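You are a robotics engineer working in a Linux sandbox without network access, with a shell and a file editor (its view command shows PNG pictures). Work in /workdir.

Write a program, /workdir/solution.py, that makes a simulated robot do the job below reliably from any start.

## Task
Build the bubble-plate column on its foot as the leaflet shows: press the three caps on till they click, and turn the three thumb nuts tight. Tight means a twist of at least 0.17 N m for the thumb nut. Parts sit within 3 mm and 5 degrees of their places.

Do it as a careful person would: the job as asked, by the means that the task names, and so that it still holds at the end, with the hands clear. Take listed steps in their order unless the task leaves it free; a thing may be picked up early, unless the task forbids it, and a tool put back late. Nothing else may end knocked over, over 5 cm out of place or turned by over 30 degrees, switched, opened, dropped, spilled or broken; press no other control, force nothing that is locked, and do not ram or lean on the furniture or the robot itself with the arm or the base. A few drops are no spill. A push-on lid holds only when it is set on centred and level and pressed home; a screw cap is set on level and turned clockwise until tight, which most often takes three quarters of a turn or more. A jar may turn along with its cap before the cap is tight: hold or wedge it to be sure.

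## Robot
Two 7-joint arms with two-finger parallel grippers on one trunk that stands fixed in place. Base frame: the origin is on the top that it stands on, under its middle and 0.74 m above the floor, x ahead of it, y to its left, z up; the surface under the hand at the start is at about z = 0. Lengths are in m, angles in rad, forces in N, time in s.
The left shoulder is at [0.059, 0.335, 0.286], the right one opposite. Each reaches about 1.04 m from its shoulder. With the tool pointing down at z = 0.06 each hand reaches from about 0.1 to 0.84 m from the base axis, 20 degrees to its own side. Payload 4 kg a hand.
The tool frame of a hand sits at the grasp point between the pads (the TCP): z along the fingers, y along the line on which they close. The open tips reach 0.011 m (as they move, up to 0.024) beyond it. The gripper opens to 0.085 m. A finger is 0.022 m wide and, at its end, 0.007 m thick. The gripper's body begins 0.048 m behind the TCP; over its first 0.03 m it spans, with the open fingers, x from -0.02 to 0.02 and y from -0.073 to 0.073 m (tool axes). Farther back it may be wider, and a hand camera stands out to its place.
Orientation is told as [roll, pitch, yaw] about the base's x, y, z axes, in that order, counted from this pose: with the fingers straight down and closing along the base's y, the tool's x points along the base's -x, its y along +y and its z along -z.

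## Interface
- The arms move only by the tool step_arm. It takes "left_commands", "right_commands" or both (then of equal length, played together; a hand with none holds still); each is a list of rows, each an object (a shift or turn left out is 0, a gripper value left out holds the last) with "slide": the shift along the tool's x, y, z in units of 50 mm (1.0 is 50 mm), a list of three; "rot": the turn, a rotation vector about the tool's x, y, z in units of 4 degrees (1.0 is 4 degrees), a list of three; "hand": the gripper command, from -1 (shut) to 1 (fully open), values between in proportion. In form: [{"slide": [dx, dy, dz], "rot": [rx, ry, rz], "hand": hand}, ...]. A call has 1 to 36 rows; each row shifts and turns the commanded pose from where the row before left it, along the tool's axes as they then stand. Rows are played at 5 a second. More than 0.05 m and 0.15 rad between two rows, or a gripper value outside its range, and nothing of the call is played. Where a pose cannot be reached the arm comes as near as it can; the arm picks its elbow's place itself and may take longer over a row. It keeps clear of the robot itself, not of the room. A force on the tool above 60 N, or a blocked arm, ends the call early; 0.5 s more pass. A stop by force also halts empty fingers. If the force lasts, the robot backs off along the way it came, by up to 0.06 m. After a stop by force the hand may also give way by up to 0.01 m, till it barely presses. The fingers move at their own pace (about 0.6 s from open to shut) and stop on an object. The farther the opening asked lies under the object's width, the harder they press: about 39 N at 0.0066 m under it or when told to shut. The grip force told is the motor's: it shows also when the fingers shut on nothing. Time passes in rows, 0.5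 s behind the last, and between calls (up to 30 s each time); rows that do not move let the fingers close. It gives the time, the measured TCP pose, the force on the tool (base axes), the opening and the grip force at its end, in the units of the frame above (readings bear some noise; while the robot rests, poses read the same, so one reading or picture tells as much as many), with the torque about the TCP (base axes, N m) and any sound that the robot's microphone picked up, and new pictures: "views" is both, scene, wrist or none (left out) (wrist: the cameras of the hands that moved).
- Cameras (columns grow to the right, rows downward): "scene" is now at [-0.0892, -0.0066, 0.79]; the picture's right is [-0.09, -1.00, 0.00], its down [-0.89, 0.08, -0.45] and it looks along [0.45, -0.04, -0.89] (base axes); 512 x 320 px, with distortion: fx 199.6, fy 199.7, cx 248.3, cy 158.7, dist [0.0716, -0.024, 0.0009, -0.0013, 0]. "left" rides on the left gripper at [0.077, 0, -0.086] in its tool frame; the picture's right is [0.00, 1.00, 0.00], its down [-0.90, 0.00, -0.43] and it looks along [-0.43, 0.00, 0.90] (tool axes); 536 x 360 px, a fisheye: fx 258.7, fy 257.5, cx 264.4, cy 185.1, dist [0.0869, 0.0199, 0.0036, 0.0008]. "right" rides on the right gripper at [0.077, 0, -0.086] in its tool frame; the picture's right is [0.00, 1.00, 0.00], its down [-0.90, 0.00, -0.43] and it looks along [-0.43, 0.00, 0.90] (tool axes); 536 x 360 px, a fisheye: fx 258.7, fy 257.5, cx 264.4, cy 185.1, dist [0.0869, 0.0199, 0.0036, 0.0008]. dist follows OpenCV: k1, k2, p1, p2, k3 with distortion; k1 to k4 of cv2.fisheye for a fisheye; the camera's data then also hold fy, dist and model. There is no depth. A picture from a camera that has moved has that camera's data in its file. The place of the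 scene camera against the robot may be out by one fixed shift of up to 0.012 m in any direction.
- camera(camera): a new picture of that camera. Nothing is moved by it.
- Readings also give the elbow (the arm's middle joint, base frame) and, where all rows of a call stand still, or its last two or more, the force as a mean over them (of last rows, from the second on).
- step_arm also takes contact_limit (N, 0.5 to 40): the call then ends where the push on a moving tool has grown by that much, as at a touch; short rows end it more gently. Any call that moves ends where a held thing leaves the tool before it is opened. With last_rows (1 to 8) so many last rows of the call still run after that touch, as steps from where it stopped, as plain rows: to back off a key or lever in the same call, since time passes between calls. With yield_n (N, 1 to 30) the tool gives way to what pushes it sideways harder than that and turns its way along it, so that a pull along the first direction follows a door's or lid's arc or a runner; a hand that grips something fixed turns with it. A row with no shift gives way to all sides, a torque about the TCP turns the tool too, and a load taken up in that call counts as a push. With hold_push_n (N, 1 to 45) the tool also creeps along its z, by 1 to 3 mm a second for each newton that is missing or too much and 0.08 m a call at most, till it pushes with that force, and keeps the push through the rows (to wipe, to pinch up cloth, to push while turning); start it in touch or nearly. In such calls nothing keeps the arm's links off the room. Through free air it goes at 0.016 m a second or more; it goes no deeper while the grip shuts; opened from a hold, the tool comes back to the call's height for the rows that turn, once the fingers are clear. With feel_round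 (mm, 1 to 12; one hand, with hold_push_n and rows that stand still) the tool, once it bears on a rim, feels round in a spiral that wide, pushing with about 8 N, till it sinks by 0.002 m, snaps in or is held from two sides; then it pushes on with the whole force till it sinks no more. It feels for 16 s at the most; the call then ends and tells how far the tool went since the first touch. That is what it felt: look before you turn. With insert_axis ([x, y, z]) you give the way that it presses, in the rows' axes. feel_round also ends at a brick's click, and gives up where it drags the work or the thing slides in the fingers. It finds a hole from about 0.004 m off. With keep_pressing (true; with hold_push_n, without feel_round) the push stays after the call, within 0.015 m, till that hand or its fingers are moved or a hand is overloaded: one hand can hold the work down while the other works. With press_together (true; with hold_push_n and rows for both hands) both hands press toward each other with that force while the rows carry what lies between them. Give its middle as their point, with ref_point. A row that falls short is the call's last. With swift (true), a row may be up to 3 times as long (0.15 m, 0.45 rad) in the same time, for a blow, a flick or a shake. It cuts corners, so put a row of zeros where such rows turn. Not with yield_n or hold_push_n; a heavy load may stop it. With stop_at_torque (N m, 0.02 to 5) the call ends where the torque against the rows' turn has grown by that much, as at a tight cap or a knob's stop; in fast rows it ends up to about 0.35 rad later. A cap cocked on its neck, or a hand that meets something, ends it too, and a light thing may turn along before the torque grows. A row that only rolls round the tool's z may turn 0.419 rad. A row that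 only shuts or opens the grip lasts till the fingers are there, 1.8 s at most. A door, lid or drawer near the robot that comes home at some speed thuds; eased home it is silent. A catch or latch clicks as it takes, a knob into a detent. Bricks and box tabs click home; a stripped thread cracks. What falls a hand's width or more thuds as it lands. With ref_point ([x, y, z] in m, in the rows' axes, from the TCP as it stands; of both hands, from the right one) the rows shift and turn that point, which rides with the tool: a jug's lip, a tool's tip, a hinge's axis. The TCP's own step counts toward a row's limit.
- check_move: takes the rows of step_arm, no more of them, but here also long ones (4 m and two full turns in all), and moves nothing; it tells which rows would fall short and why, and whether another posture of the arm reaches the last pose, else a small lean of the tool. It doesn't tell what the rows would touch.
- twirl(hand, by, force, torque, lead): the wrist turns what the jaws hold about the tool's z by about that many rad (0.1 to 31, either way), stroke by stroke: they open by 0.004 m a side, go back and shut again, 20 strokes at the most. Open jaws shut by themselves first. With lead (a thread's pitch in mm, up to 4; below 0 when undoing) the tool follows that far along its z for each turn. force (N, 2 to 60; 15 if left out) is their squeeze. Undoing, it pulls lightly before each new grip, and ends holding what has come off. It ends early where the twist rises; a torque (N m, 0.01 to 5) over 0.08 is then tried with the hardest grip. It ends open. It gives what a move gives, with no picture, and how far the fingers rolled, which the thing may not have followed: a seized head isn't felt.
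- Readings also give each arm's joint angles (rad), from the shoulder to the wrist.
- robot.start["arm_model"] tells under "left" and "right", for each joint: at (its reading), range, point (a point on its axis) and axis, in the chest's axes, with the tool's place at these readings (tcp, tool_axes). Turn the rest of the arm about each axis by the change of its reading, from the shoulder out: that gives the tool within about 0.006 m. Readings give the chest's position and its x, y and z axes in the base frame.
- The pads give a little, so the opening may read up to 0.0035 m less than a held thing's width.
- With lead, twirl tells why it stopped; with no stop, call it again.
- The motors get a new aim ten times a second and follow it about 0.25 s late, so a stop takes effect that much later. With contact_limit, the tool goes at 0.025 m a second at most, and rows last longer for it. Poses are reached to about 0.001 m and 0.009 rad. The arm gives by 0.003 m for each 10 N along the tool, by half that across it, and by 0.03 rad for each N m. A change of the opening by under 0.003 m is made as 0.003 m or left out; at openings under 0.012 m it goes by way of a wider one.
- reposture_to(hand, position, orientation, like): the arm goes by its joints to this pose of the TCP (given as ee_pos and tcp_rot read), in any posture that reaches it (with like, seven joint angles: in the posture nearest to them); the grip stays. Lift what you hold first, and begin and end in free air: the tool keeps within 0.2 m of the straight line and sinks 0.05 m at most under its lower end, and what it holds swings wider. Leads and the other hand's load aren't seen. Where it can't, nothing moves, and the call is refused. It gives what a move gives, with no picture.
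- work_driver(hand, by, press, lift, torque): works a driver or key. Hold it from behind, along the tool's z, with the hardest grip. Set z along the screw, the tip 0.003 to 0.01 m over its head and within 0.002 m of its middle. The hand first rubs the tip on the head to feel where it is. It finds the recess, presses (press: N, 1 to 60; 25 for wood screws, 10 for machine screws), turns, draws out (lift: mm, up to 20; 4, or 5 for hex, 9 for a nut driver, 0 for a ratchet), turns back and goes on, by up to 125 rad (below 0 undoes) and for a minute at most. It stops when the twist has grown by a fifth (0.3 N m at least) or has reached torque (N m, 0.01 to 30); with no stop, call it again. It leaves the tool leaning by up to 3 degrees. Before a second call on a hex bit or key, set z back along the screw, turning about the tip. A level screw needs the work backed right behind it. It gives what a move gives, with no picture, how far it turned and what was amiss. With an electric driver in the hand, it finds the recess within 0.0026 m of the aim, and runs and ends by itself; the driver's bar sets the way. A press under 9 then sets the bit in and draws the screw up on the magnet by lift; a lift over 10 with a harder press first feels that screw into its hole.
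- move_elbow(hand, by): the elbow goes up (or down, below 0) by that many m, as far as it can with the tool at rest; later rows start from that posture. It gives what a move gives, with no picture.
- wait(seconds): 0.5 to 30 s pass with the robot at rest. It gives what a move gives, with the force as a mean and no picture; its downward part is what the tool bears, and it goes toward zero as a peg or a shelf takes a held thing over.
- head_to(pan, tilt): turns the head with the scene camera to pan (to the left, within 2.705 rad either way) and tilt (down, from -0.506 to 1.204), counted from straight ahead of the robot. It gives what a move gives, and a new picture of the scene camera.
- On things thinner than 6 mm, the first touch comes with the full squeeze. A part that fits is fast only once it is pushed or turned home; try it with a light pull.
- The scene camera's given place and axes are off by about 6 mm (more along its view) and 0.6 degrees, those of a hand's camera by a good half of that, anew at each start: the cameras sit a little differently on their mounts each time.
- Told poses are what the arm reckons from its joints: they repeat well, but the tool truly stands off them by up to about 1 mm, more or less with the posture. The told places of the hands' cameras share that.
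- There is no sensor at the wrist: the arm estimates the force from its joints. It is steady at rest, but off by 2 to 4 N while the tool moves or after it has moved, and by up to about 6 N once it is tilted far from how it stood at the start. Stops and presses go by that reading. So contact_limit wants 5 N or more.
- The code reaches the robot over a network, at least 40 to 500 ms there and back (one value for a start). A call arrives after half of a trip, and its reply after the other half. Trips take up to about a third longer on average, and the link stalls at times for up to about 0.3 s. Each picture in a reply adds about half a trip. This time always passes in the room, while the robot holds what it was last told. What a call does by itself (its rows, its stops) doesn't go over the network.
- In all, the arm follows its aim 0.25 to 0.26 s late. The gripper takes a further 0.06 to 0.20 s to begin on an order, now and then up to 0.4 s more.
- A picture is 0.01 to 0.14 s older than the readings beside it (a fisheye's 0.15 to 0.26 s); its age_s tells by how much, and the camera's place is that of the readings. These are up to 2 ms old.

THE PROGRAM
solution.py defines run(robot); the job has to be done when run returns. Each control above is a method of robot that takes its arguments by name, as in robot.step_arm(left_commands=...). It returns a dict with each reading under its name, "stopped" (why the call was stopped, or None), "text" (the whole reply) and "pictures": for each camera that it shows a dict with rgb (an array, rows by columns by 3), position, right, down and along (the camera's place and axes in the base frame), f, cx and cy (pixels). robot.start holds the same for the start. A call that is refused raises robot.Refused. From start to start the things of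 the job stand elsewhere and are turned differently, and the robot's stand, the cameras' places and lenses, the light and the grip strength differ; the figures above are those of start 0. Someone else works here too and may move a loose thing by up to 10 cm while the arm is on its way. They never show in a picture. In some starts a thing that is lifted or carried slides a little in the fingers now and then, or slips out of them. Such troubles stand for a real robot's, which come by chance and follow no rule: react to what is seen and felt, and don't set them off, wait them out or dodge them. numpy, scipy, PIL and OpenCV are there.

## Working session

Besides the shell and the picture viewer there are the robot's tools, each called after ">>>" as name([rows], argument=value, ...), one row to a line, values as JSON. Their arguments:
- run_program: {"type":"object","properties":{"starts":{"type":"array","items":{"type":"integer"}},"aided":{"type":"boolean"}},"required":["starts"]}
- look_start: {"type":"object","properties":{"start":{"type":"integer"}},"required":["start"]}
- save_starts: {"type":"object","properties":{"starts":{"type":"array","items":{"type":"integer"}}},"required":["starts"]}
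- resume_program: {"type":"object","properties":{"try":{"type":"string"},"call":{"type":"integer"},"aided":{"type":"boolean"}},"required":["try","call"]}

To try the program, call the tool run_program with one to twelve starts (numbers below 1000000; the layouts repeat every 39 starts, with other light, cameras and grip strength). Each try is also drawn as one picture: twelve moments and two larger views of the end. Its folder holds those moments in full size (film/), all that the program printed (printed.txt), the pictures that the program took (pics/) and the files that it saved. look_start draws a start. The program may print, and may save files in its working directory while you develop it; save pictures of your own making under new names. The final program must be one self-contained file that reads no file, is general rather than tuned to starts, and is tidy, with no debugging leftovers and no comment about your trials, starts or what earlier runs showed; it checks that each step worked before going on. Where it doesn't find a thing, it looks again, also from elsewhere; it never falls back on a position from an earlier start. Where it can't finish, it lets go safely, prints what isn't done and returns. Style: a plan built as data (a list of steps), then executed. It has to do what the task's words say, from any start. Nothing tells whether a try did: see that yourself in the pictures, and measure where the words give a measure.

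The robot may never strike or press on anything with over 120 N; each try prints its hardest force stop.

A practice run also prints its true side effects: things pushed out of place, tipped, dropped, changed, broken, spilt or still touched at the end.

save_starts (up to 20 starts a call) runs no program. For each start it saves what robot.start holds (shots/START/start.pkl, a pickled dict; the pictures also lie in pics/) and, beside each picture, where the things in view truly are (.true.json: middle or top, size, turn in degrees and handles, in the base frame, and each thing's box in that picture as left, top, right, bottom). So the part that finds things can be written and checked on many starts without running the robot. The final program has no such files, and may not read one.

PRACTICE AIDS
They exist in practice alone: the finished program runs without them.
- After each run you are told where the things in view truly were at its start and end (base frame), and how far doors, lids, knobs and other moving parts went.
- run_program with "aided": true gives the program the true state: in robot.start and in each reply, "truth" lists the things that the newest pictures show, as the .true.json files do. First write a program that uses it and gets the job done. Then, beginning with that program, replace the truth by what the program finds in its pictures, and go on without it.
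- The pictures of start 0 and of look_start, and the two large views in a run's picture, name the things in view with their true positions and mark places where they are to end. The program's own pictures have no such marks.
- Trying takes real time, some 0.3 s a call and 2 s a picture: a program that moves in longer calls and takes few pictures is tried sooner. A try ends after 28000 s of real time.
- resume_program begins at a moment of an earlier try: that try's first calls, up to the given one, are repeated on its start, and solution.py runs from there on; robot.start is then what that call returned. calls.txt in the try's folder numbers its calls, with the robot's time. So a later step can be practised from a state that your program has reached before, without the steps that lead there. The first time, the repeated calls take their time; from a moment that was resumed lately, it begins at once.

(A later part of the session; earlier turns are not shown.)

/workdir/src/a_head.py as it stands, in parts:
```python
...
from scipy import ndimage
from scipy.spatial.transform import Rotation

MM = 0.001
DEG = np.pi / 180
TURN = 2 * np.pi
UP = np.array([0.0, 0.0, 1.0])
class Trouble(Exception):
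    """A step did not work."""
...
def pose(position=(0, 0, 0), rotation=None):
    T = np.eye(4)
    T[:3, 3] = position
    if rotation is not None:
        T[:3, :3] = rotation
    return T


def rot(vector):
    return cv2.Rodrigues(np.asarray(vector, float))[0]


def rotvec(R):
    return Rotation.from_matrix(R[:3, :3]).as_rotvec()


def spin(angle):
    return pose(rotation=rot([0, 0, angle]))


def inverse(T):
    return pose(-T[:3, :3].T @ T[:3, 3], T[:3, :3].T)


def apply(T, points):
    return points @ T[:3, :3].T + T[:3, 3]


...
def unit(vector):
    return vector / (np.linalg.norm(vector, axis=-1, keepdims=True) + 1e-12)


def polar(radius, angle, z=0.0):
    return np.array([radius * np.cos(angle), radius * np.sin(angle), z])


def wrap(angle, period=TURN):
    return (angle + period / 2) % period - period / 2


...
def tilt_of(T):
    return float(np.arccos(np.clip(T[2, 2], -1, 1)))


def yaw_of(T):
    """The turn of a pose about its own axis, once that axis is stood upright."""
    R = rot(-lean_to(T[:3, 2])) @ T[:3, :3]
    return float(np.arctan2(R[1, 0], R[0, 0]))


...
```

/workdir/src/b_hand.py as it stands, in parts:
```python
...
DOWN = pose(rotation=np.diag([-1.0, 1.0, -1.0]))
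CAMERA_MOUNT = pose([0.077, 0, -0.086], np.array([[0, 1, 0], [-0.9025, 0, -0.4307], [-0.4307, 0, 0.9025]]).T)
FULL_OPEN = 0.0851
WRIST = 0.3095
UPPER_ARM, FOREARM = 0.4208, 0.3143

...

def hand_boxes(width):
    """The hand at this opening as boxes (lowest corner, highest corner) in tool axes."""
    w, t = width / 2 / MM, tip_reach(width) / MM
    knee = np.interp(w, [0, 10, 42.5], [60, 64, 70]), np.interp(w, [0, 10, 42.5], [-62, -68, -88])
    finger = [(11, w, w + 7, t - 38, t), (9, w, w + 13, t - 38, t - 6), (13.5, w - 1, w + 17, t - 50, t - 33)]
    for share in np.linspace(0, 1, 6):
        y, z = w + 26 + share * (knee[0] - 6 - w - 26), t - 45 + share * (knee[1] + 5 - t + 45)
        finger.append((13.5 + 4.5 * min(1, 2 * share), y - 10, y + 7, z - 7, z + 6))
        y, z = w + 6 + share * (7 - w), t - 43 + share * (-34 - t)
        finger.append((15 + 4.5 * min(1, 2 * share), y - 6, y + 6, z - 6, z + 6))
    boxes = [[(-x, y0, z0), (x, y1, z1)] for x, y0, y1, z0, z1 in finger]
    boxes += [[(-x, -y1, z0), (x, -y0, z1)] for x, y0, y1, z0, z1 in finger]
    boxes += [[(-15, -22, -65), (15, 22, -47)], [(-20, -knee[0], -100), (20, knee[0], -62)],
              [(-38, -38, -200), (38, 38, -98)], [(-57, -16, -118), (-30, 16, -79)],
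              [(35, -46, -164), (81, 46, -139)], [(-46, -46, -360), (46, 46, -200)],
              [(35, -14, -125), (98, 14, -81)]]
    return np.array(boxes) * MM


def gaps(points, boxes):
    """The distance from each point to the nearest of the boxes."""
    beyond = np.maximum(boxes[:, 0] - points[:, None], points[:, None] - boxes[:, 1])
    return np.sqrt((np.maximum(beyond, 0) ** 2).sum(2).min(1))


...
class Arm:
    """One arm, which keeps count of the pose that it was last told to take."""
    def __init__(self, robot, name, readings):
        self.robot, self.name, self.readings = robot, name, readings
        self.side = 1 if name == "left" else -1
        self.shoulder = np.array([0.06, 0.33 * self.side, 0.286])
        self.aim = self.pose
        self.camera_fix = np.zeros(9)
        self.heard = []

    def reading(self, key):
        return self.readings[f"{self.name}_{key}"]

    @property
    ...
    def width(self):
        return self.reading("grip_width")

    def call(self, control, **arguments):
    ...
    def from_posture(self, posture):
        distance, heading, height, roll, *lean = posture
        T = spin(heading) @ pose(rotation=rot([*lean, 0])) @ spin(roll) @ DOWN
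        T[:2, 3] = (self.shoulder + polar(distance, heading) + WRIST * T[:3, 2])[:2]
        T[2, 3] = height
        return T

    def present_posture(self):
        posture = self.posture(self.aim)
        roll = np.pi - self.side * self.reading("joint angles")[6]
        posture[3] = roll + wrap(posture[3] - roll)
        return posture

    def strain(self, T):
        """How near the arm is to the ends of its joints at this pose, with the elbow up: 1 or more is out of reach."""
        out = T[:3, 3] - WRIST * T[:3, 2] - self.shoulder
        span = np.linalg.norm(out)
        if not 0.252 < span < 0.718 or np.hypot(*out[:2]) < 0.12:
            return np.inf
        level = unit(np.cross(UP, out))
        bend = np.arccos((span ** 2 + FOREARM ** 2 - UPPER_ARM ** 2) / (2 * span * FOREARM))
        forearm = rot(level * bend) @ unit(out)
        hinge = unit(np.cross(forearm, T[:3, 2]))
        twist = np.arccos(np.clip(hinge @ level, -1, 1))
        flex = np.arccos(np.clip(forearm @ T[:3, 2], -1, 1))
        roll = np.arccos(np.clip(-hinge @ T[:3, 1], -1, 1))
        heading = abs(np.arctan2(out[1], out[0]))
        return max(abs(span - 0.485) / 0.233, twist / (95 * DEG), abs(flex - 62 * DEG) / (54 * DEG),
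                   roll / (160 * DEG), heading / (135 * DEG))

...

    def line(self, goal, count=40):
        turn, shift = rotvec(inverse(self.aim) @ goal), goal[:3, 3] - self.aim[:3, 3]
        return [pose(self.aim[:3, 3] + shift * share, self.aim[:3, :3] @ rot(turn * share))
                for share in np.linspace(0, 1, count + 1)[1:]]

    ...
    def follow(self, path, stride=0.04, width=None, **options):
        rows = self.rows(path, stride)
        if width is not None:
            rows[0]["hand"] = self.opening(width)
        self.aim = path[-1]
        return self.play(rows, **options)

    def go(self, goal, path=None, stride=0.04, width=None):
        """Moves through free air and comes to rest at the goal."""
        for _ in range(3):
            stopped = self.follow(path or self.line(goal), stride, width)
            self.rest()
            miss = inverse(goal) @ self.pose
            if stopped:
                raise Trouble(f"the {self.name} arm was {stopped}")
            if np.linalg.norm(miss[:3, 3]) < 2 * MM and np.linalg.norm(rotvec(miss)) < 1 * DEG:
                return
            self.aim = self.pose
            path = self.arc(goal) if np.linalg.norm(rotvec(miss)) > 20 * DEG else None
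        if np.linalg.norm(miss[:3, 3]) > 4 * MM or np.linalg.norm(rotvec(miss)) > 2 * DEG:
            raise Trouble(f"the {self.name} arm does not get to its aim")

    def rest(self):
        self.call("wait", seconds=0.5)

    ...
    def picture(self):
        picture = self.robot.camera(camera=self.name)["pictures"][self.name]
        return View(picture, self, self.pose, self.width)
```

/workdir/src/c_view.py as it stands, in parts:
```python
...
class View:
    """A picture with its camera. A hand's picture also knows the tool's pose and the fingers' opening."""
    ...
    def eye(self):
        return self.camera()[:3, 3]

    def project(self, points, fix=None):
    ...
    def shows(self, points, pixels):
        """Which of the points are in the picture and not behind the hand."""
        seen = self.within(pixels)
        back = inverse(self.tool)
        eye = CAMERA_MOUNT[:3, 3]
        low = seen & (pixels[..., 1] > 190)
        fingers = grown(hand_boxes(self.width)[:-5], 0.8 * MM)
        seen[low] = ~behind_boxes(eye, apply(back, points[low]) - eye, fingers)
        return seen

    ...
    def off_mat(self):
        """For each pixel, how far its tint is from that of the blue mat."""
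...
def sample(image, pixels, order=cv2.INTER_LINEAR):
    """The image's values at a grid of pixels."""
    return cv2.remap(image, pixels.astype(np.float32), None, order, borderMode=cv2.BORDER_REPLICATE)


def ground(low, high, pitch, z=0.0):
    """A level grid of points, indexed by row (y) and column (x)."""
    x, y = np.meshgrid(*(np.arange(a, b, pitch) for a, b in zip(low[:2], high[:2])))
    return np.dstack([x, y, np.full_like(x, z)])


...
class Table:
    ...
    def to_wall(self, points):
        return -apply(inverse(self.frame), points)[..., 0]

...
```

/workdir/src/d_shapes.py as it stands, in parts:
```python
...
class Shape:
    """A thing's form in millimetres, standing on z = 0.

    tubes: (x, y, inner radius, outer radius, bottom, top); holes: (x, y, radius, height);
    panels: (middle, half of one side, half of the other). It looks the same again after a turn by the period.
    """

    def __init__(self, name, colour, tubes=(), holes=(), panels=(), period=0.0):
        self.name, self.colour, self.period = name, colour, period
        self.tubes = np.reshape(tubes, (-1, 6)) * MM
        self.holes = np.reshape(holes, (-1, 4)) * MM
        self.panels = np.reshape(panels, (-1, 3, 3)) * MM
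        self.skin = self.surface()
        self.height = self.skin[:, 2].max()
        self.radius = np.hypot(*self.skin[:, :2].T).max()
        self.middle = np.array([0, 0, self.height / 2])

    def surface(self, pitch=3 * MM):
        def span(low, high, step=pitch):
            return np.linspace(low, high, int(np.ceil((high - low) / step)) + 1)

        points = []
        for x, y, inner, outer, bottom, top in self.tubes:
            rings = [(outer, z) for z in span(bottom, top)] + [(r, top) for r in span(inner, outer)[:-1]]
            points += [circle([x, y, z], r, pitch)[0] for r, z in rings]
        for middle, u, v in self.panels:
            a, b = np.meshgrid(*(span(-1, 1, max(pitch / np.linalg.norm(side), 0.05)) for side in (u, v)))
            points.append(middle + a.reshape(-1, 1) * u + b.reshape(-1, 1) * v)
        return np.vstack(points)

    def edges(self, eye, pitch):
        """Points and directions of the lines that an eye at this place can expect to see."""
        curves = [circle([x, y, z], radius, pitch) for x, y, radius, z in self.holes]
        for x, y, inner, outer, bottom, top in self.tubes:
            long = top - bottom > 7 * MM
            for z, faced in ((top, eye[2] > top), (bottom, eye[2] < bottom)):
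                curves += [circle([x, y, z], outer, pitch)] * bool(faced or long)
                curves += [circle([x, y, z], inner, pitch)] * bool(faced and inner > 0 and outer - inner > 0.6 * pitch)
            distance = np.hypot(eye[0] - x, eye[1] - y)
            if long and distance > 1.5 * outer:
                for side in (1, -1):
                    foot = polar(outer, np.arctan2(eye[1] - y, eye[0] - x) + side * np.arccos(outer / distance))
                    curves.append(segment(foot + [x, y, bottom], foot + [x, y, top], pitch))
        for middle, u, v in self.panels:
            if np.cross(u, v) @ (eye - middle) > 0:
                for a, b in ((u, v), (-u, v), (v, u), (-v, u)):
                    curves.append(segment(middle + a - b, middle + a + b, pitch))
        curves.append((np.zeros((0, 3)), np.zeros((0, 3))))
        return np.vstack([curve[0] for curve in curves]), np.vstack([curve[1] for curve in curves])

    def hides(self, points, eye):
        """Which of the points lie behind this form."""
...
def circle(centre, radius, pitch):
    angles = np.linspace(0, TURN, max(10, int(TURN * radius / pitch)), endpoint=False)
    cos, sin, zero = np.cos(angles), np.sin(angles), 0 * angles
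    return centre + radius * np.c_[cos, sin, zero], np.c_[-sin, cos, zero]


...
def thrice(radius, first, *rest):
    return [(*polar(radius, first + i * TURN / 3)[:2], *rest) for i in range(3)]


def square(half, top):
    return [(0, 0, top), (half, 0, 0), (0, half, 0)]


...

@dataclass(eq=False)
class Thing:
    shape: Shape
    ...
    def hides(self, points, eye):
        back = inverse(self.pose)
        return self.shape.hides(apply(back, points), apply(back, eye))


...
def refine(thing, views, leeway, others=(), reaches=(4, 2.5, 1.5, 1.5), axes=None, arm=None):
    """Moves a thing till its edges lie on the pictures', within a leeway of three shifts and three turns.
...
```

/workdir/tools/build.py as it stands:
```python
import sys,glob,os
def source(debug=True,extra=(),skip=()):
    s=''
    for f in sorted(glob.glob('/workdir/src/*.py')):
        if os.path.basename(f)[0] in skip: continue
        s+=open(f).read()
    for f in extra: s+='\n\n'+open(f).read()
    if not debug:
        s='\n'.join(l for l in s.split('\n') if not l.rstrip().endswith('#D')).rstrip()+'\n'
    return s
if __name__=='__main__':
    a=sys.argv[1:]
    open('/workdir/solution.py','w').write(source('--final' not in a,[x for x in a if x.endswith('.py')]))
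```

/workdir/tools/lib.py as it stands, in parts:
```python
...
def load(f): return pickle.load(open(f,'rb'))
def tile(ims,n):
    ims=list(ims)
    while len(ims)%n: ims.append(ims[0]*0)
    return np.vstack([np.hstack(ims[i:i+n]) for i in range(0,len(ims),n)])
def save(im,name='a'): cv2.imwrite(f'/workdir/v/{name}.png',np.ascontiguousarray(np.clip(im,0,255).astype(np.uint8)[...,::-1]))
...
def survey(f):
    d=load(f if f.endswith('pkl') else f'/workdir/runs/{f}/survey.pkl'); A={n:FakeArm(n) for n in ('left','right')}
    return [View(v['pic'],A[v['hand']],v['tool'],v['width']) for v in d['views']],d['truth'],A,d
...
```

View /workdir/v/a.png

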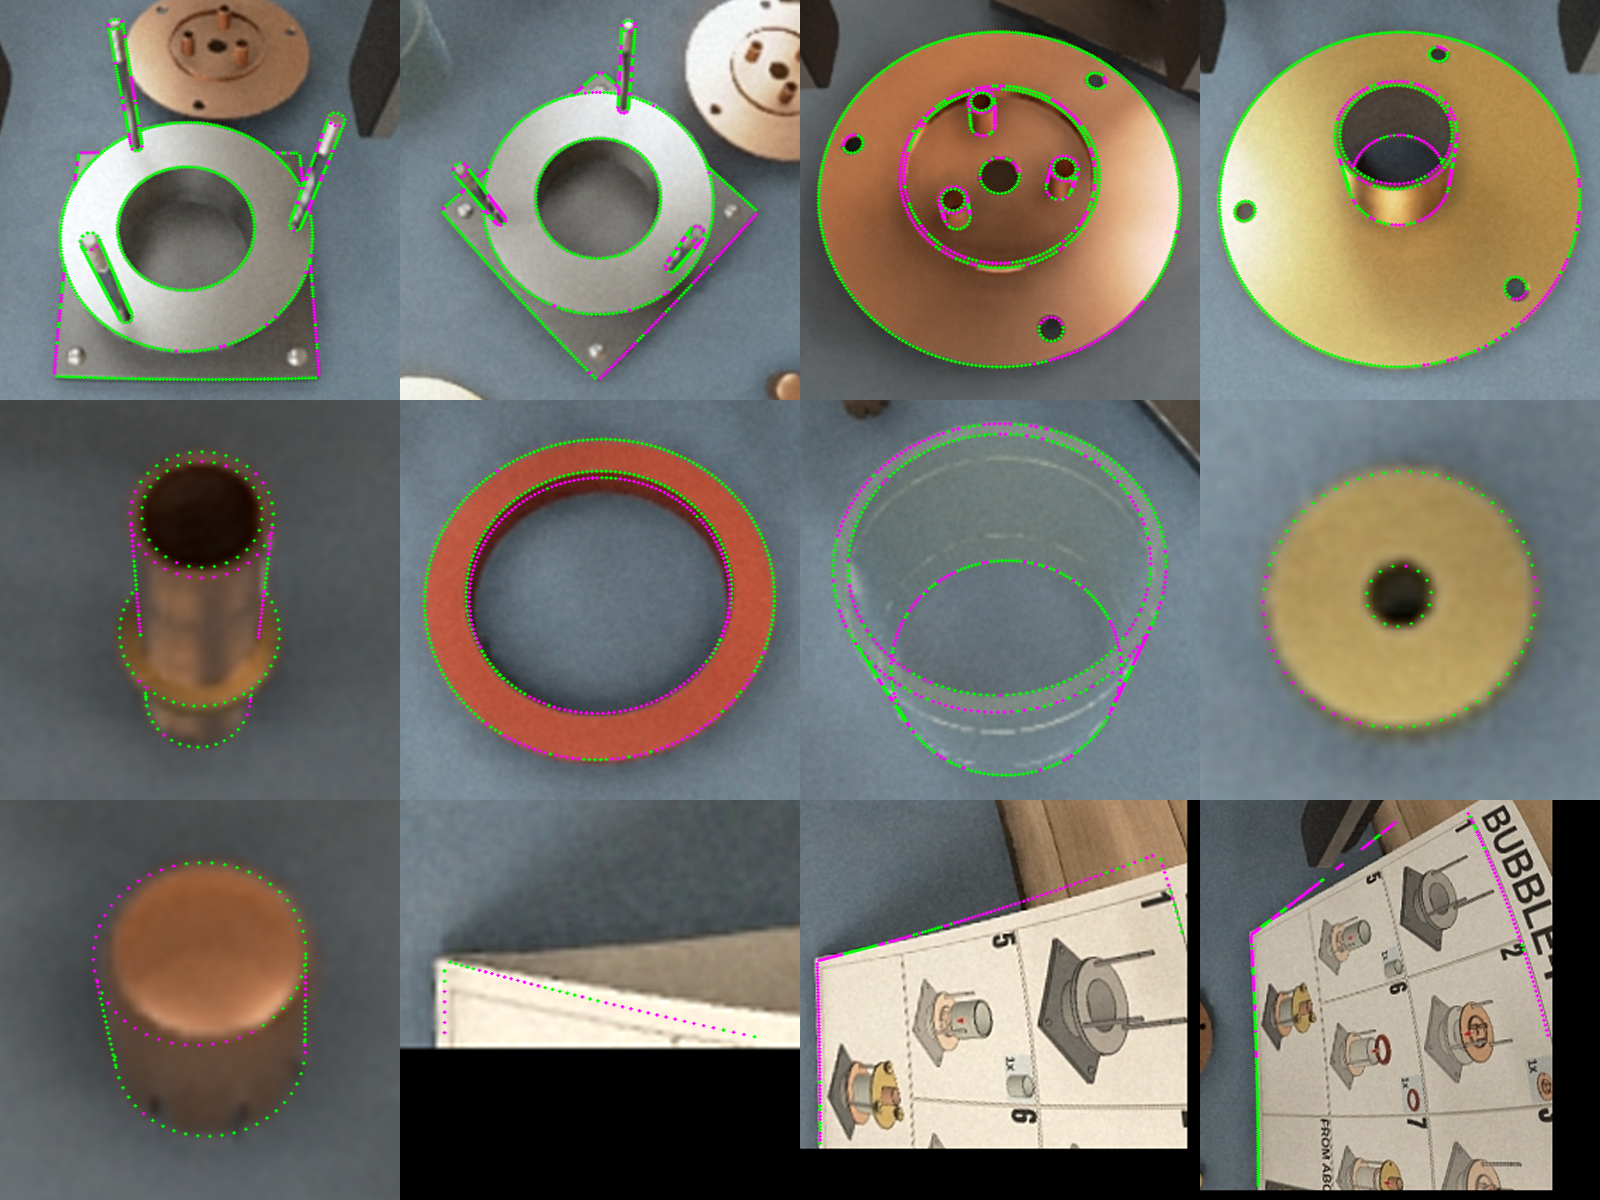

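```bash
cd /workdir; python3 - <<'E'
s=open('/workdir/src/d_shapes.py').read()
a=s.index('    tubes: (x, y'); b=s.index('        self.panels =')
s=s[:a]+'''    tubes: (x, y, inner radius, outer radius, bottom, top);
    rims: (x, y, radius, height, 1 if it shows only from above, -1 if only from below, else 0);
    panels: (middle, half of one side, half of the other). It looks the same again after a turn by the period.
    """

    def __init__(self, name, colour, tubes=(), rims=(), panels=(), period=0.0):
        self.name, self.colour, self.period = name, colour, period
        self.tubes = np.reshape(tubes, (-1, 6)) * MM
        self.rims = np.reshape(rims, (-1, 5)) * MM
'''+s[b:]
a=s.index('        curves = [circle([x, y, z], radius, pitch) for x, y, radius, z in self.holes]'); b=s.index('                for side in (1, -1):')
s=s[:a]+'''        curves = [circle([x, y, z], radius, pitch) for x, y, radius, z, face in self.rims if face * (eye[2] - z) >= 0]
        for x, y, _, outer, bottom, top in self.tubes:
            distance = np.hypot(eye[0] - x, eye[1] - y)
            if top - bottom > 8 * MM and distance > 1.5 * outer:
'''+s[b:]
a=s.index('def square('); b=s.index('@dataclass(eq=False)\nclass Thing')
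s=s[:a]+'''def centred(*rows):
    return [(0, 0, *row) for row in rows]


ROD_CIRCLE, RISER_CIRCLE = 54.0, 20.5
FOOT = Shape("foot", "steel",
             centred((33.75, 62.6, 41.5, 48)) + thrice(ROD_CIRCLE, 0, 0, 2.9, 48, 135),
             centred((33.75, 48, 1), (62.6, 48, 1)),
             [[(0, 0, 8), (69.5, 0, 0), (0, 69.5, 0)]], TURN)
PLATE = Shape("plate", "copper",
              centred((6.7, 63, 0, 2.5), (31.8, 33.3, 2.5, 7.5)) + thrice(RISER_CIRCLE, 60 * DEG, 3.5, 4.3, 2.5, 18.5),
              centred((63, 2.5, 1), (6.7, 2.5, 1), (31.8, 7.5, 1), (63, 0, -1), (6.7, 0, -1))
              + thrice(ROD_CIRCLE, 0, 3.7, 2.5, 1) + thrice(ROD_CIRCLE, 0, 3.7, 0, -1)
              + thrice(RISER_CIRCLE, 60 * DEG, 3.5, 18.5, 1), period=TURN / 3)
PIPE = Shape("pipe", "copper", centred((5.3, 6.2, 0, 48), (6.2, 8.5, 18, 21)),
             centred((5.3, 48, 1), (6.2, 48, 0), (8.5, 21, 1), (8.5, 18, -1), (6.2, 0, 0), (5.3, 0, -1)))
CAP = Shape("cap", "copper", centred((0, 10, 0, 16), (0, 9, 16, 20.3)), centred((9.3, 20.5, 0), (10, 0, 0), (9, 0, -1)))
GLASS = Shape("glass", "clear", centred((34, 37.5, 0, 70)),
              centred((34, 70, 1), (37.5, 70, 0), (37.5, 0, 0), (34, 0, -1)))
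GASKET = Shape("gasket", "red", centred((30.2, 40, 7, 10), (30.2, 33, 0, 7)),
               centred((40, 10, 1), (30.2, 10, 1), (30.2, 0, 0), (40, 7, -1), (33, 0, -1)))
FLANGE = Shape("flange", "brass", centred((16, 63, 0, 4), (16, 17.5, 4, 36)),
               centred((63, 4, 1), (16, 36, 1), (17.5, 36, 0), (63, 0, -1), (16, 0, -1))
               + thrice(ROD_CIRCLE, 0, 3.6, 4, 1) + thrice(ROD_CIRCLE, 0, 3.6, 0, -1), period=TURN / 3)
NUT = Shape("nut", "brass", centred((2.85, 12, 10, 16), (2.85, 6, 0, 10)),
            centred((12, 16, 1), (2.85, 16, 1), (12, 10, -1), (6, 0, 0), (2.85, 0, -1)))
LEAFLET = Shape("leaflet", "paper", panels=[[(0, 0, 132), (96, 0, 132), (0, 210, 0)]], period=TURN)


'''+s[b:]
open('/workdir/src/d_shapes.py','w').write(s)
s=open('/workdir/src/c_view.py').read()
s=s.replace('''        eye = CAMERA_MOUNT[:3, 3]
        low = seen & (pixels[..., 1] > 190)''','''        eye = apply(back, self.eye)
        low = seen & (pixels[..., 1] > 175)''')
open('/workdir/src/c_view.py','w').write(s)
E
cat > src/e_find.py <<'E'


# ---------------------------------------------------------------- finding things

class Chart:
    """A part of the mat seen from above, at any height, as several views show it."""
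    PITCH, COARSE = 2 * MM, 4

    def __init__(self, views, low, high, screens=()):
        self.views, self.screens = views, screens
        self.nodes = ground(low, high, self.PITCH * self.COARSE)
        self.points = self.spread(self.nodes)

    def spread(self, coarse):
        return cv2.resize(coarse.astype(np.float32), None, fx=self.COARSE, fy=self.COARSE)

    def layers(self, z, image):
        """For each view, that image of it laid onto the level z, and where the view shows that level."""
        nodes = (self.nodes + z * UP).reshape(-1, 3)
        for view in self.views:
            pixels = view.project(nodes)
            seen = view.shows(nodes, pixels)
            for screen in self.screens:
                seen[seen] = ~screen.hides(nodes[seen], view.eye)
            if seen.any():
                shape = self.nodes.shape[:2]
                yield sample(image(view), self.spread(pixels.reshape(*shape, 2))), self.spread(seen.reshape(shape)) > 0.99

    def least(self, z, image):
        """The least value that any view shows at each place; zero where fewer than two show it."""
        least, count = np.full(self.points.shape[:2], np.inf, np.float32), 0
        for layer, seen in self.layers(z, image):
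            least, count = np.where(seen, np.minimum(least, layer), least), count + seen
        return np.where(count >= 2, least, 0)

    def mean(self, z, image):
        total, count = 0, 0
        for layer, seen in self.layers(z, image):
            seen = seen.reshape(seen.shape + (1,) * (layer.ndim - 2))
            total, count = total + layer * seen, count + seen
        return (total / np.maximum(count, 2)).astype(np.float32)
E
cat > /tmp/t.py <<'E'
import sys; sys.path.insert(0,'/workdir/tools')
from lib import *
ims=[]
for f,c in (('023_start6',(0.32,0.23)),('024_start35',(0.2,0.15))):
    V,T,A,d=survey(f); L=[t for t in T if t['name']=='leaflet'][0]
    lf=refine(Thing(LEAFLET,pose(L['centre'][:2]+[0])@spin((L['yaw']+90)*DEG)),V,[0.01,0.01,0,0,0,0.1],reaches=(8,5,3)); print(L['centre'],lf.pose[:3,3],lf.support)
    t0=time.time(); ch=Chart(V,(0.0,-0.4),(0.62,0.7),[lf])
    m=ch.mean(0.012,lambda v:v.rgb); l=ch.least(0.012,lambda v:-v.off_mat[...,0]); o=ch.mean(0.012,lambda v:v.off_mat); print(time.time()-t0)
    fl=lambda im:im.transpose(1,0,*range(2,im.ndim))[::-1,::-1]
    ims+=[fl(m*1.3),fl(np.dstack([l*300]*3)),fl(np.dstack([128-o[...,0]*120,128+(o[...,1]-0.6*o[...,0])*500,128+o[...,0]*120]))]
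save(tile(ims,3))
E
python3 /tmp/t.py
```

```text
[0.637, 0.239, 0.133] [0.6371 0.2396 0.    ] 0.40212656941901564
1.5763165950775146
[0.504, 0.207, 0.133] [0.5073 0.2086 0.    ] 0.29840823699448465
1.3336317539215088
```

View /workdir/v/a.png

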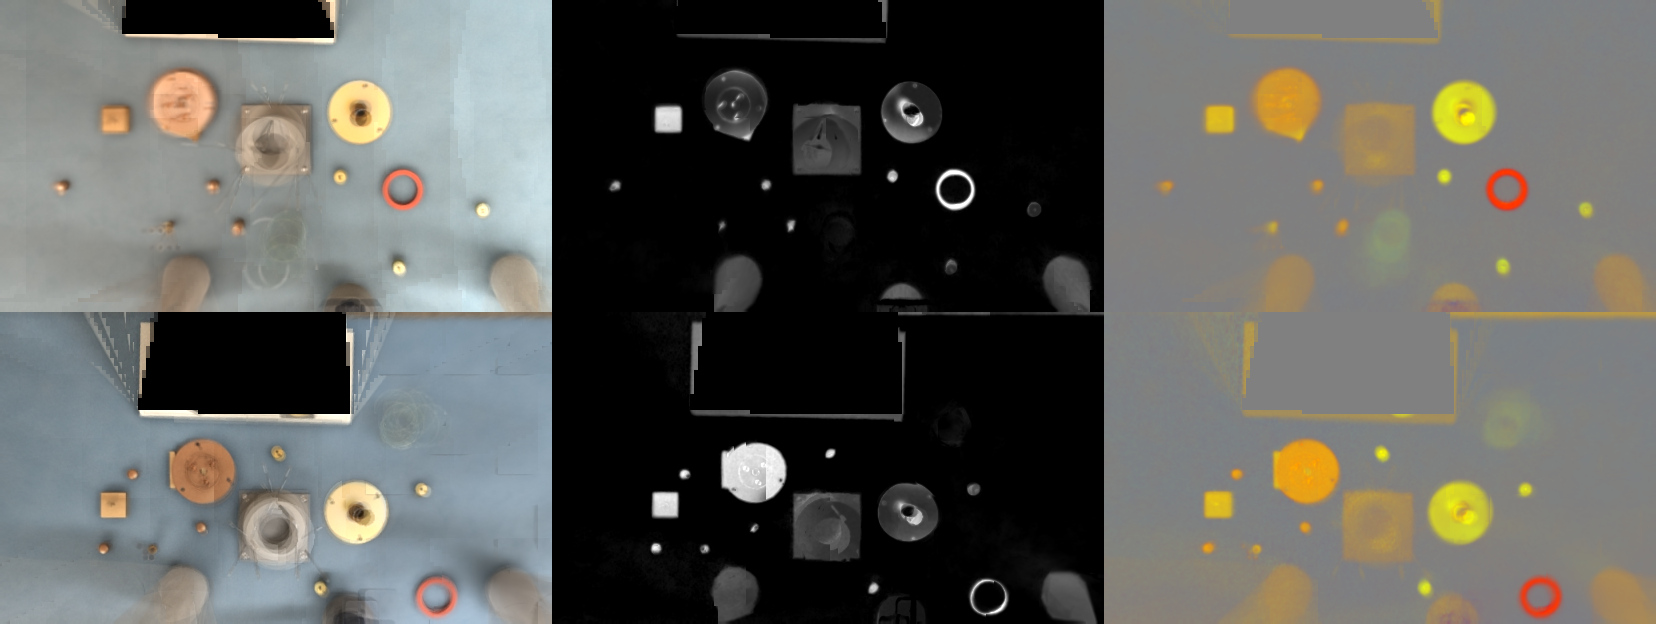

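```bash
cd /workdir; python3 - <<'E'
s=open('/workdir/src/d_shapes.py').read()
s=s.replace("panels=(), period=0.0):","panels=(), period=0.0, pitch=3 * MM):").replace("self.skin = self.surface()","self.skin = self.surface(pitch)").replace("def surface(self, pitch=3 * MM):","def surface(self, pitch):")
s=s.replace('''        def span(low, high, step=pitch):
            return np.linspace(low, high, int(np.ceil((high - low) / step)) + 1)
''','''        def span(low, high):
            return np.linspace(low, high, int(np.ceil((high - low) / pitch)) + 1)
''').replace("np.meshgrid(*(span(-1, 1, max(pitch / np.linalg.norm(side), 0.05)) for side in (u, v)))","np.meshgrid(*(span(-length, length) / length for length in np.linalg.norm([u, v], axis=1)))")
s=s.replace('''(0, 210, 0)]], period=TURN)
''','''(0, 210, 0)]], period=TURN, pitch=8 * MM)
TRUNK = Shape("trunk", "steel", [(0, 0, 0, 50, 0, 85), (-5, 0, 19, 19, 85, 760), (60, 330, 47, 47, 0, 290),
                                 (60, -330, 47, 47, 0, 290)],
              panels=[[(-22, 0, z), (98, 0, 0), (0, 27, 0)] for z in (85, 98, 111)], pitch=8 * MM)
''')
open('/workdir/src/d_shapes.py','w').write(s)

s=open('/workdir/src/b_hand.py').read()
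s=s.replace("def hand_boxes(width):\n    \"\"\"The hand at this opening as boxes (lowest corner, highest corner) in tool axes.\"\"\"","@lru_cache(maxsize=64)\ndef hand_boxes(width):\n    \"\"\"The hand at this opening as boxes (lowest corner, highest corner) in tool axes.\"\"\"")
s=s.replace('''def gaps(points, boxes):''','''@lru_cache(maxsize=64)
def hand_corners(width):
    boxes = hand_boxes(width)
    return np.vstack([boxes[:, pick, [0, 1, 2]] for pick in itertools.product((0, 1), repeat=3)])


def gaps(points, boxes):''')
a=s.index('    def strain(self, T):'); b=s.index('    def line(self')
s=s[:a]+'''    def joints(self, T):
        """Where the elbow and the wrist are at this tool pose, with the elbow up."""
        wrist = T[:3, 3] - WRIST * T[:3, 2]
        out = wrist - self.shoulder
        span = np.linalg.norm(out)
        bend = np.arccos(np.clip((span ** 2 + FOREARM ** 2 - UPPER_ARM ** 2) / (2 * span * FOREARM), -1, 1))
        return wrist - FOREARM * rot(unit(np.array([-out[1], out[0], 0])) * bend) @ out / span, wrist

    def links(self, elbow, wrist):
        return np.vstack([np.linspace(self.shoulder, elbow, 9)[3:], np.linspace(elbow, wrist, 7)[1:]])

    def strain(self, T):
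        """How near the arm is to the ends of its joints at this pose: 1 or more is out of reach."""
        elbow, wrist = self.joints(T)
        out, forearm = wrist - self.shoulder, unit(wrist - elbow)
        hinge = unit(np.cross(forearm, T[:3, 2]))
        twist = np.arccos(np.clip(hinge @ unit(np.array([-out[1], out[0], 0])), -1, 1))
        flex = np.arccos(np.clip(forearm @ T[:3, 2], -1, 1))
        roll = np.arccos(np.clip(-hinge @ T[:3, 1], -1, 1))
        return max((np.linalg.norm(out) - 0.485) / (LONGEST - 0.485), (0.485 - np.hypot(*out[:2])) / (0.485 - SHORTEST),
                   twist / (95 * DEG), abs(flex - 62 * DEG) / (54 * DEG), roll / (160 * DEG),
                   abs(np.arctan2(out[1], out[0])) / (135 * DEG))

    def raised(self, posture, height):
        """This posture with the tool at least that high, and drawn in if it has to be."""
        if height <= posture[2]:
            return posture
        posture = np.r_[posture[:2], height, posture[3:]]
        rise = height + WRIST * np.cos(np.hypot(*posture[4:])) - self.shoulder[2]
        posture[0] = np.clip(posture[0], SHORTEST + 0.01, np.sqrt((LONGEST - 0.015) ** 2 - rise ** 2))
        return posture

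    def sweep(self, a, b):
        """Tool poses from one posture to another: this way never winds the wrist past its stop."""
        count = int(np.abs((b - a) * [1, max(a[0], b[0]), 1, 0.15, 0.3, 0.3]).max() / 0.012) + 1
        return [self.from_posture(posture) for posture in np.linspace(a, b, count + 1)[1:]]

'''+s[b:]
a=s.index('    def go(self'); b=s.index('    def rest(self')
s=s[:a]+'''    def go(self, goal, stride=0.02, width=None, **options):
        """Moves straight through free air and comes to rest at the goal."""
        stopped = self.follow(self.line(goal), stride, width, **options)
        if stopped:
            raise Trouble(f"the {self.name} arm was {stopped}")
        self.settle(goal)

    def settle(self, goal):
        for last in (False, False, True):
            self.rest()
            miss = inverse(goal) @ self.pose
            far, turned = np.linalg.norm(miss[:3, 3]), np.linalg.norm(rotvec(miss))
            if far < (4 if last else 1.8) * MM and turned < (2 if last else 0.9) * DEG:
                return
            self.aim = self.pose
            if last or far > 0.04 or turned > 20 * DEG or self.follow(self.line(goal), 0.01):
                raise Trouble(f"the {self.name} arm does not get to its aim")

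    def raise_elbow(self):
        elbow, wrist = self.joints(self.pose)
        if np.linalg.norm(self.reading("elbow") - elbow) > 0.07:
            try:
                self.call("move_elbow", hand=self.name, by=0.25)
            except Trouble:
                pass

'''+s[b:]
s=s.replace("UPPER_ARM, FOREARM = 0.4208, 0.3143","UPPER_ARM, FOREARM, LINK_RADIUS = 0.4208, 0.3143, 0.05\nSHORTEST, LONGEST = 0.25, 0.718")
s=s.replace("        self.heard = []\n","        self.heard = []\n        self.parked = False\n        self.foot = None\n        self.load = None\n")
s=s.replace('''        return self.reading("grip_width")''','''        return round(self.reading("grip_width"), 4)''')
s=s.replace("        return View(picture, self, self.pose, self.width)","        trace_view(self, picture)  #D\n        return View(picture, self, self.pose, self.width)")
s=s.replace('''        picture = self.robot.camera(camera=self.name)["pictures"][self.name]''','''        picture = self.robot.camera(camera=self.name)["pictures"][self.name]''')
open('/workdir/src/b_hand.py','w').write(s)
E
cat > src/f_room.py <<'E'


# ---------------------------------------------------------------- moving about

class Room:
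    """What one arm must keep clear of just now: points with a radius each, the wall and the table."""
    AMPLE = 0.03

    def __init__(self, arm, table, points, other):
        self.arm, self.table = arm, table
        hand = other.pose[:3, 3] - np.linspace(0.02, WRIST, 7)[:, None] * other.pose[:3, 2]
        links = other.links(np.array(other.reading("elbow")), hand[-1])
        self.points = np.vstack([points, hand, links])
        self.radii = np.r_[np.zeros(len(points)), [0.06, 0.1, 0.1, 0.1, 0.06, 0.06, 0.06], [LINK_RADIUS] * len(links)]
        self.tall = (self.points[:, 2] > 0.1) & (np.hypot(*(self.points - arm.shoulder)[:, :2].T) > 0.06)

    @cached_property
    def tree(self):
        return cKDTree(self.points[self.radii == 0])

    def gap(self, T, width):
        """The least room round the hand and the arm at this pose, up to ample."""
        local = apply(inverse(T), self.points)
        near = (np.abs(local - [0.02, 0, -0.165]) < (self.radii + self.AMPLE)[:, None] + [0.08, 0.075, 0.195]).all(1)
        corners, links = apply(T, hand_corners(width)), self.arm.links(*self.arm.joints(T))
        return min((gaps(local[near], hand_boxes(width)) - self.radii[near]).min(initial=self.AMPLE),
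                   (cdist(links, self.points[self.tall]) - self.radii[self.tall]).min() - LINK_RADIUS - 0.01,
                   self.table.to_wall(corners).min() - 0.025,
                   self.table.to_wall(links).min() - LINK_RADIUS - 0.025)

    def free(self, T, width, load=None):
        """The same, counting the table top and what the hand holds."""
        least = min(self.gap(T, width), apply(T, hand_corners(width))[:, 2].min())
        if load is not None:
            skin = apply(T @ load.pose, load.shape.skin[::len(load.shape.skin) // 300 + 1])
            least = min(least, skin[:, 2].min(), self.tree.query(skin, distance_upper_bound=self.AMPLE)[0].min())
        return least

    def route(self, goal, width):
        """Legs of a way to the goal: up, round the shoulder and down, no higher than it takes to keep clear."""
        arm = self.arm
        a, b = arm.present_posture(), arm.posture(goal)
        wanted = min(0.022, *(self.free(T, width, arm.load) - 2 * MM for T in (arm.aim, goal)))
        best, most = None, min(wanted, 4 * MM)
        for detour, height in itertools.product(range(4), (0, 0.1, 0.14, 0.18, 0.22, 0.27, 0.32, 0.38)):
            up, over = arm.raised(a, height), arm.raised(b, height)
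            clear = np.r_[0.4, (a[1] + b[1]) / 4, max(up[2], over[2])]
            between = [[], [np.r_[over[:3], up[3:]]], [np.r_[up[:3], over[3:]]],
                       [np.r_[clear, up[3:]], np.r_[clear, over[3:]]]][detour]
            stations = [a, up, *between, over, b]
            legs = [arm.sweep(p, q) for p, q in zip(stations, stations[1:]) if not np.allclose(p, q)] or [[goal]]
            least = wanted
            for T in itertools.chain(*legs):
                least = min(least, self.free(T, width, arm.load)) if arm.strain(T) < 1.04 else -1
                if least < most:
                    break
            else:
                best, most = legs, least
                if least >= wanted:
                    break
        return best

    def travel(self, goal, width=None):
        arm = self.arm
        legs = self.route(goal, max(arm.width, width or 0))
        if legs is None:
            raise Trouble(f"there is no clear way for the {arm.name} arm")
        arm.parked = False
        for leg in legs:
            stopped = arm.follow(leg, 0.025 if arm.load else 0.04, width)
            if stopped:
                raise Trouble(f"the {arm.name} arm was {stopped}")
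            arm.raise_elbow()
        arm.settle(goal)

    def look_pose(self, target, eye, yaw=None, period=TURN, haste=1.0):
        """The handiest tool pose that has the camera at the eye and the target in full view, with its cost."""
        arm, choices = self.arm, []
        heading, roll = np.arctan2(*(eye - arm.shoulder)[1::-1]), arm.present_posture()[3]
        for lean, turn in itertools.product(np.array([0, 15, -15, 30, -30, 45]) * DEG, np.arange(0, TURN, 15 * DEG)):
            R = rot(polar(lean, heading - 90 * DEG)) @ (spin(turn) @ DOWN)[:3, :3]
            T = pose(eye - R @ CAMERA_MOUNT[:3, 3], R)
            x, y, z = apply(inverse(T @ CAMERA_MOUNT), target)
            aside, down = np.arctan2(x, z), np.arctan2(y, z)
            if abs(aside) < 36 * DEG and -31 * DEG < down < 1 * DEG and arm.strain(T) < 0.95:
                cost = 2 * abs(lean) + 3 * (down + 14 * DEG) ** 2 + aside ** 2 + arm.strain(T) ** 4
                cost += 0.15 * haste * abs(arm.posture(T)[3] - roll) + (0 if yaw is None else abs(wrap(turn - yaw, period)))
                choices.append((cost, T))
        choices.sort(key=lambda choice: choice[0])
        return next(((cost, T) for cost, T in choices if self.free(T, FULL_OPEN) > 0.018), (np.inf, None))
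E
sed -i 's/^from scipy.spatial.transform import Rotation/from scipy.spatial import cKDTree\nfrom scipy.spatial.distance import cdist\nfrom scipy.spatial.transform import Rotation/' src/a_head.py
cat > src/g_world.py <<'E'


# ---------------------------------------------------------------- what the robot knows

class World:
    def __init__(self, robot):
        self.robot = robot
        readings = dict(robot.start)
        self.arms = [Arm(robot, name, readings) for name in ("left", "right")]
        self.table = None
        self.fixtures = [Thing(TRUNK, pose())]
        self.column, self.loose = [], []
        self.clutter = np.zeros((0, 3))

    def other(self, arm):
        return self.arms[arm is self.arms[0]]

    def room(self, arm, but=()):
        things = [thing.skin for thing in self.fixtures + self.column + self.loose if thing not in but]
        return Room(arm, self.table, np.vstack([self.clutter, *things]), self.other(arm))

    def travel(self, arm, goal, width=None):
        self.park(self.other(arm))
        self.room(arm).travel(goal, width)

    def park(self, arm):
        """Takes the arm out to its own side, as far as the wall allows."""
        if arm.parked:
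            return
        room = self.room(arm)
        places = [arm.from_posture([0.29, arm.side * heading * DEG, 0.38, np.pi, 0, 0]) for heading in range(70, -40, -10)]
        room.travel(next((T for T in places if room.free(T, FULL_OPEN) > 0.02), places[-1]))
        arm.parked = True

    def look(self, arm, target, eye, **wishes):
        """A view of the target from the eye, or None if the arm cannot put its camera there."""
        self.park(self.other(arm))
        room = self.room(arm)
        _, T = room.look_pose(target, eye, **wishes)
        if T is None or room.route(T, FULL_OPEN) is None:
            return None
        room.travel(T, FULL_OPEN)
        return arm.picture()

    def find_table(self):
        for pan, tilt in ((0, 1.05), (0.4, 1.15), (-0.4, 1.15)):
            self.table = find_table(View(self.robot.head_to(pan=pan, tilt=tilt)["pictures"]["scene"]))
            if self.table is not None:
                return
        raise Trouble("the mat is not to be seen")

    def survey(self, offset=0.0):
        """Views of the whole mat from above the leaflet's height, each by the arm that has it easier."""
        rows = np.linspace(0.48, -0.48, 9) + offset
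        spots = [apply(self.table.frame, np.array([-back, row, 0]))
                 for back, order in ((0.27, 1), (0.5, -1)) for row in rows[::order]]
        wishes = {"yaw": yaw_of(self.table.frame) + 90 * DEG, "period": TURN / 2}
        for arm in self.arms:
            self.park(arm)
        rooms = [self.room(arm) for arm in self.arms]
        chosen = [min(rooms, key=lambda room: room.look_pose(spot, spot + 0.405 * UP, haste=0, **wishes)[0]).arm
                  for spot in spots]
        views = [self.look(arm, spot, spot + 0.405 * UP, **wishes)
                 for arm in self.arms for spot, by in zip(spots, chosen) if by is arm]
        return [view for view in views if view is not None]
E
cat > src/z_debug.py <<'E'


import pickle, time  #D
LOG = open("log.txt", "a", buffering=1) if not __name__.startswith("sol_") else None  #D
SHOTS, TRUTH = [], []  #D
def note(*words):  #D
    print(*words, file=LOG)  #D
def tell(T):  #D
    return f"{np.round(T[:3, 3] / MM, 1)} yaw {yaw_of(T) / DEG:.1f} tilt {tilt_of(T) / DEG:.1f}"  #D
def trace(arm, control, arguments, reply):  #D
    if control == "wait" and not reply.get("heard") and arguments["seconds"] == 0.5: return  #D
    extra = {k: v for k, v in reply.items() if not k.startswith(("left", "right", "chest", "head pan", "time_s", "text", "pictures", "truth", "stopped"))}  #D
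    opts = " ".join(f"{k[0] if k.endswith('commands') else k}={len(v) if k.endswith('commands') else v}" for k, v in arguments.items())  #D
    note(f"      [{reply['time_s']:.0f}] {control} {opts} p {tell(arm.pose @ DOWN)} F {arm.reading('contact_force')} w {arm.width} q {np.round(arm.reading('joint angles'), 1)}", (reply["stopped"] or "")[:110], extra or "")  #D
def trace_view(arm, picture):  #D
    packed = dict(picture, rgb=cv2.imencode(".png", picture["rgb"])[1])  #D
    pickle.dump(dict(pic=packed, hand=arm.name, tool=arm.pose, width=arm.width, fix=arm.camera_fix, truth=list(TRUTH)), open(f"v{len(SHOTS):03d}.pkl", "wb"))  #D
    note(f"      picture v{len(SHOTS):03d} {arm.name}")  #D
    SHOTS.append(0)  #D
def spy(robot):  #D
    class Spy:  #D
        def __getattr__(self, name):  #D
            return getattr(robot, name)  #D
        def camera(self, **arguments):  #D
            reply = robot.camera(**arguments)  #D
            TRUTH[:] = reply.get("truth", [])  #D
            return reply  #D
    return Spy()  #D
E
cat > /tmp/body.py <<'E'
def run(robot):
    w=World(spy(robot)); w.find_table(); pickle.dump((w.table.frame,w.table.depth,w.table.length),open('table.pkl','wb'))
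    t0=time.process_time()
    try:
        V=w.survey(); print(len(V),'views',round(time.process_time()-t0,1))
    except Trouble as e: print(e)
E
python3 tools/build.py /tmp/body.py
```

```text
(no output)
```

>>> run_program(starts=[1,35,9], aided=true)

```text
start 1: the program ran to its end; ended at 119 s after 58 calls; force stops 0; side effects: none; picture: runs/025_start1/film.png
truly, at the start (base frame, m): bubble plate middle [0.649, -0.041, 0.027], turned -16.0 degrees; overflow pipe middle [0.835, -0.095, 0.024], turned -101.0 degrees; sight glass middle [0.431, -0.117, 0.035], turned 78.0 degrees; red gasket middle [0.281, 0.207, 0.005], turned -134.0 degrees; brass flange middle [0.25, -0.045, 0.018], turned -46.0 degrees; bubble cap middle [0.566, 0.075, 0.011], turned -140.0 degrees; bubble cap middle [0.482, 0.195, 0.011], turned 159.0 degrees; bubble cap middle [0.694, 0.124, 0.011], turned -31.0 degrees; thumb nut middle [0.389, 0.197, 0.008], turned -108.0 degrees; thumb nut middle [0.093, -0.168, 0.008], turned -64.0 degrees; thumb nut middle [0.127, 0.077, 0.008], turned -119.0 degrees; leaflet middle [0.463, -0.286, 0.133], turned -179.0 degrees
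truly, at the end (base frame, m): bubble plate middle [0.649, -0.041, 0.027], turned -16.0 degrees; overflow pipe middle [0.835, -0.095, 0.024], turned -101.0 degrees; sight glass middle [0.431, -0.117, 0.035], turned 78.0 degrees; red gasket middle [0.281, 0.207, 0.005], turned -134.0 degrees; brass flange middle [0.25, -0.045, 0.018], turned -46.0 degrees; bubble cap middle [0.566, 0.075, 0.011], turned -140.0 degrees; bubble cap middle [0.482, 0.195, 0.011], turned 159.0 degrees; bubble cap middle [0.694, 0.124, 0.011], turned -31.0 degrees; thumb nut middle [0.389, 0.197, 0.008], turned -108.0 degrees; thumb nut middle [0.093, -0.168, 0.008], turned -64.0 degrees; thumb nut middle [0.127, 0.077, 0.008], turned -119.0 degrees; plate rest middle [0.664, -0.025, 0.009], turned -168.0 degrees; leaflet middle [0.463, -0.286, 0.133], turned -179.0 degrees
13 views 8.7

start 35: the program ran to its end; ended at 109 s after 70 calls; force stops 0; side effects: none; picture: runs/025_start35/film.png
truly, at the start (base frame, m): bubble plate middle [0.297, 0.29, 0.027], turned 161.0 degrees; overflow pipe middle [0.142, 0.391, 0.024], turned -74.0 degrees; sight glass middle [0.389, -0.1, 0.035], turned -132.0 degrees; red gasket middle [0.048, -0.179, 0.005], turned 132.0 degrees; brass flange middle [0.221, -0.015, 0.018], turned 98.0 degrees; bubble cap middle [0.292, 0.431, 0.011], turned -138.0 degrees; bubble cap middle [0.186, 0.295, 0.011], turned 152.0 degrees; bubble cap middle [0.144, 0.488, 0.011], turned -128.0 degrees; thumb nut middle [0.337, 0.143, 0.008], turned -151.0 degrees; thumb nut middle [0.067, 0.056, 0.008], turned 130.0 degrees; thumb nut middle [0.267, -0.145, 0.008], turned 159.0 degrees; leaflet middle [0.504, 0.207, 0.133], turned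 -91.0 degrees; plate rest middle [0.301, 0.321, 0.009], turned -89.0 degrees; peg block middle [0.23, 0.47, 0.015], turned -90.0 degrees
truly, at the end (base frame, m): bubble plate middle [0.297, 0.29, 0.027], turned 161.0 degrees; overflow pipe middle [0.142, 0.391, 0.024], turned -74.0 degrees; sight glass middle [0.389, -0.1, 0.035], turned -132.0 degrees; red gasket middle [0.048, -0.179, 0.005], turned 132.0 degrees; brass flange middle [0.221, -0.015, 0.018], turned 98.0 degrees; bubble cap middle [0.292, 0.431, 0.011], turned -138.0 degrees; bubble cap middle [0.186, 0.295, 0.011], turned 152.0 degrees; bubble cap middle [0.144, 0.488, 0.011], turned -128.0 degrees; thumb nut middle [0.337, 0.143, 0.008], turned -151.0 degrees; thumb nut middle [0.067, 0.056, 0.008], turned 130.0 degrees; thumb nut middle [0.267, -0.145, 0.008], turned 159.0 degrees; peg block middle [0.23, 0.47, 0.015], turned -90.0 degrees; plate rest middle [0.301, 0.321, 0.009], turned -89.0 degrees
15 views 5.1

start 9: the program ran to its end; ended at 115 s after 73 calls; force stops 0; side effects: none; picture: runs/025_start9/film.png
truly, at the start (base frame, m): bubble plate middle [0.227, 0.104, 0.014], turned -167.0 degrees; overflow pipe middle [0.394, 0.326, 0.03], turned 113.0 degrees; sight glass middle [0.477, 0.053, 0.035], turned 83.0 degrees; red gasket middle [0.299, -0.142, 0.005], turned -94.0 degrees; brass flange middle [0.46, -0.094, 0.018], turned 0.0 degrees; bubble cap middle [0.227, 0.257, 0.011], turned 119.0 degrees; bubble cap middle [0.272, 0.265, 0.011], turned -38.0 degrees; bubble cap middle [0.325, 0.263, 0.011], turned 127.0 degrees; thumb nut middle [0.174, -0.199, 0.008], turned -129.0 degrees; thumb nut middle [0.202, -0.061, 0.008], turned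 12.0 degrees; thumb nut middle [0.418, -0.272, 0.008], turned -101.0 degrees; plate rest middle [0.41, 0.309, 0.009], turned -118.0 degrees; leaflet middle [0.651, 0.072, 0.133], turned -93.0 degrees; peg block middle [0.38, 0.42, 0.015], turned -90.0 degrees
truly, at the end (base frame, m): bubble plate middle [0.227, 0.104, 0.014], turned -167.0 degrees; overflow pipe middle [0.394, 0.326, 0.03], turned 113.0 degrees; sight glass middle [0.477, 0.053, 0.035], turned 83.0 degrees; red gasket middle [0.299, -0.142, 0.005], turned -94.0 degrees; brass flange middle [0.46, -0.094, 0.018], turned 0.0 degrees; bubble cap middle [0.227, 0.257, 0.011], turned 119.0 degrees; bubble cap middle [0.272, 0.265, 0.011], turned -38.0 degrees; bubble cap middle [0.325, 0.263, 0.011], turned 127.0 degrees; thumb nut middle [0.174, -0.199, 0.008], turned -129.0 degrees; thumb nut middle [0.202, -0.061, 0.008], turned 12.0 degrees; thumb nut middle [0.418, -0.272, 0.008], turned -101.0 degrees; plate rest middle [0.41, 0.309, 0.009], turned -118.0 degrees; peg block middle [0.38, 0.42, 0.015], turned -90.0 degrees
18 views 1.9
```

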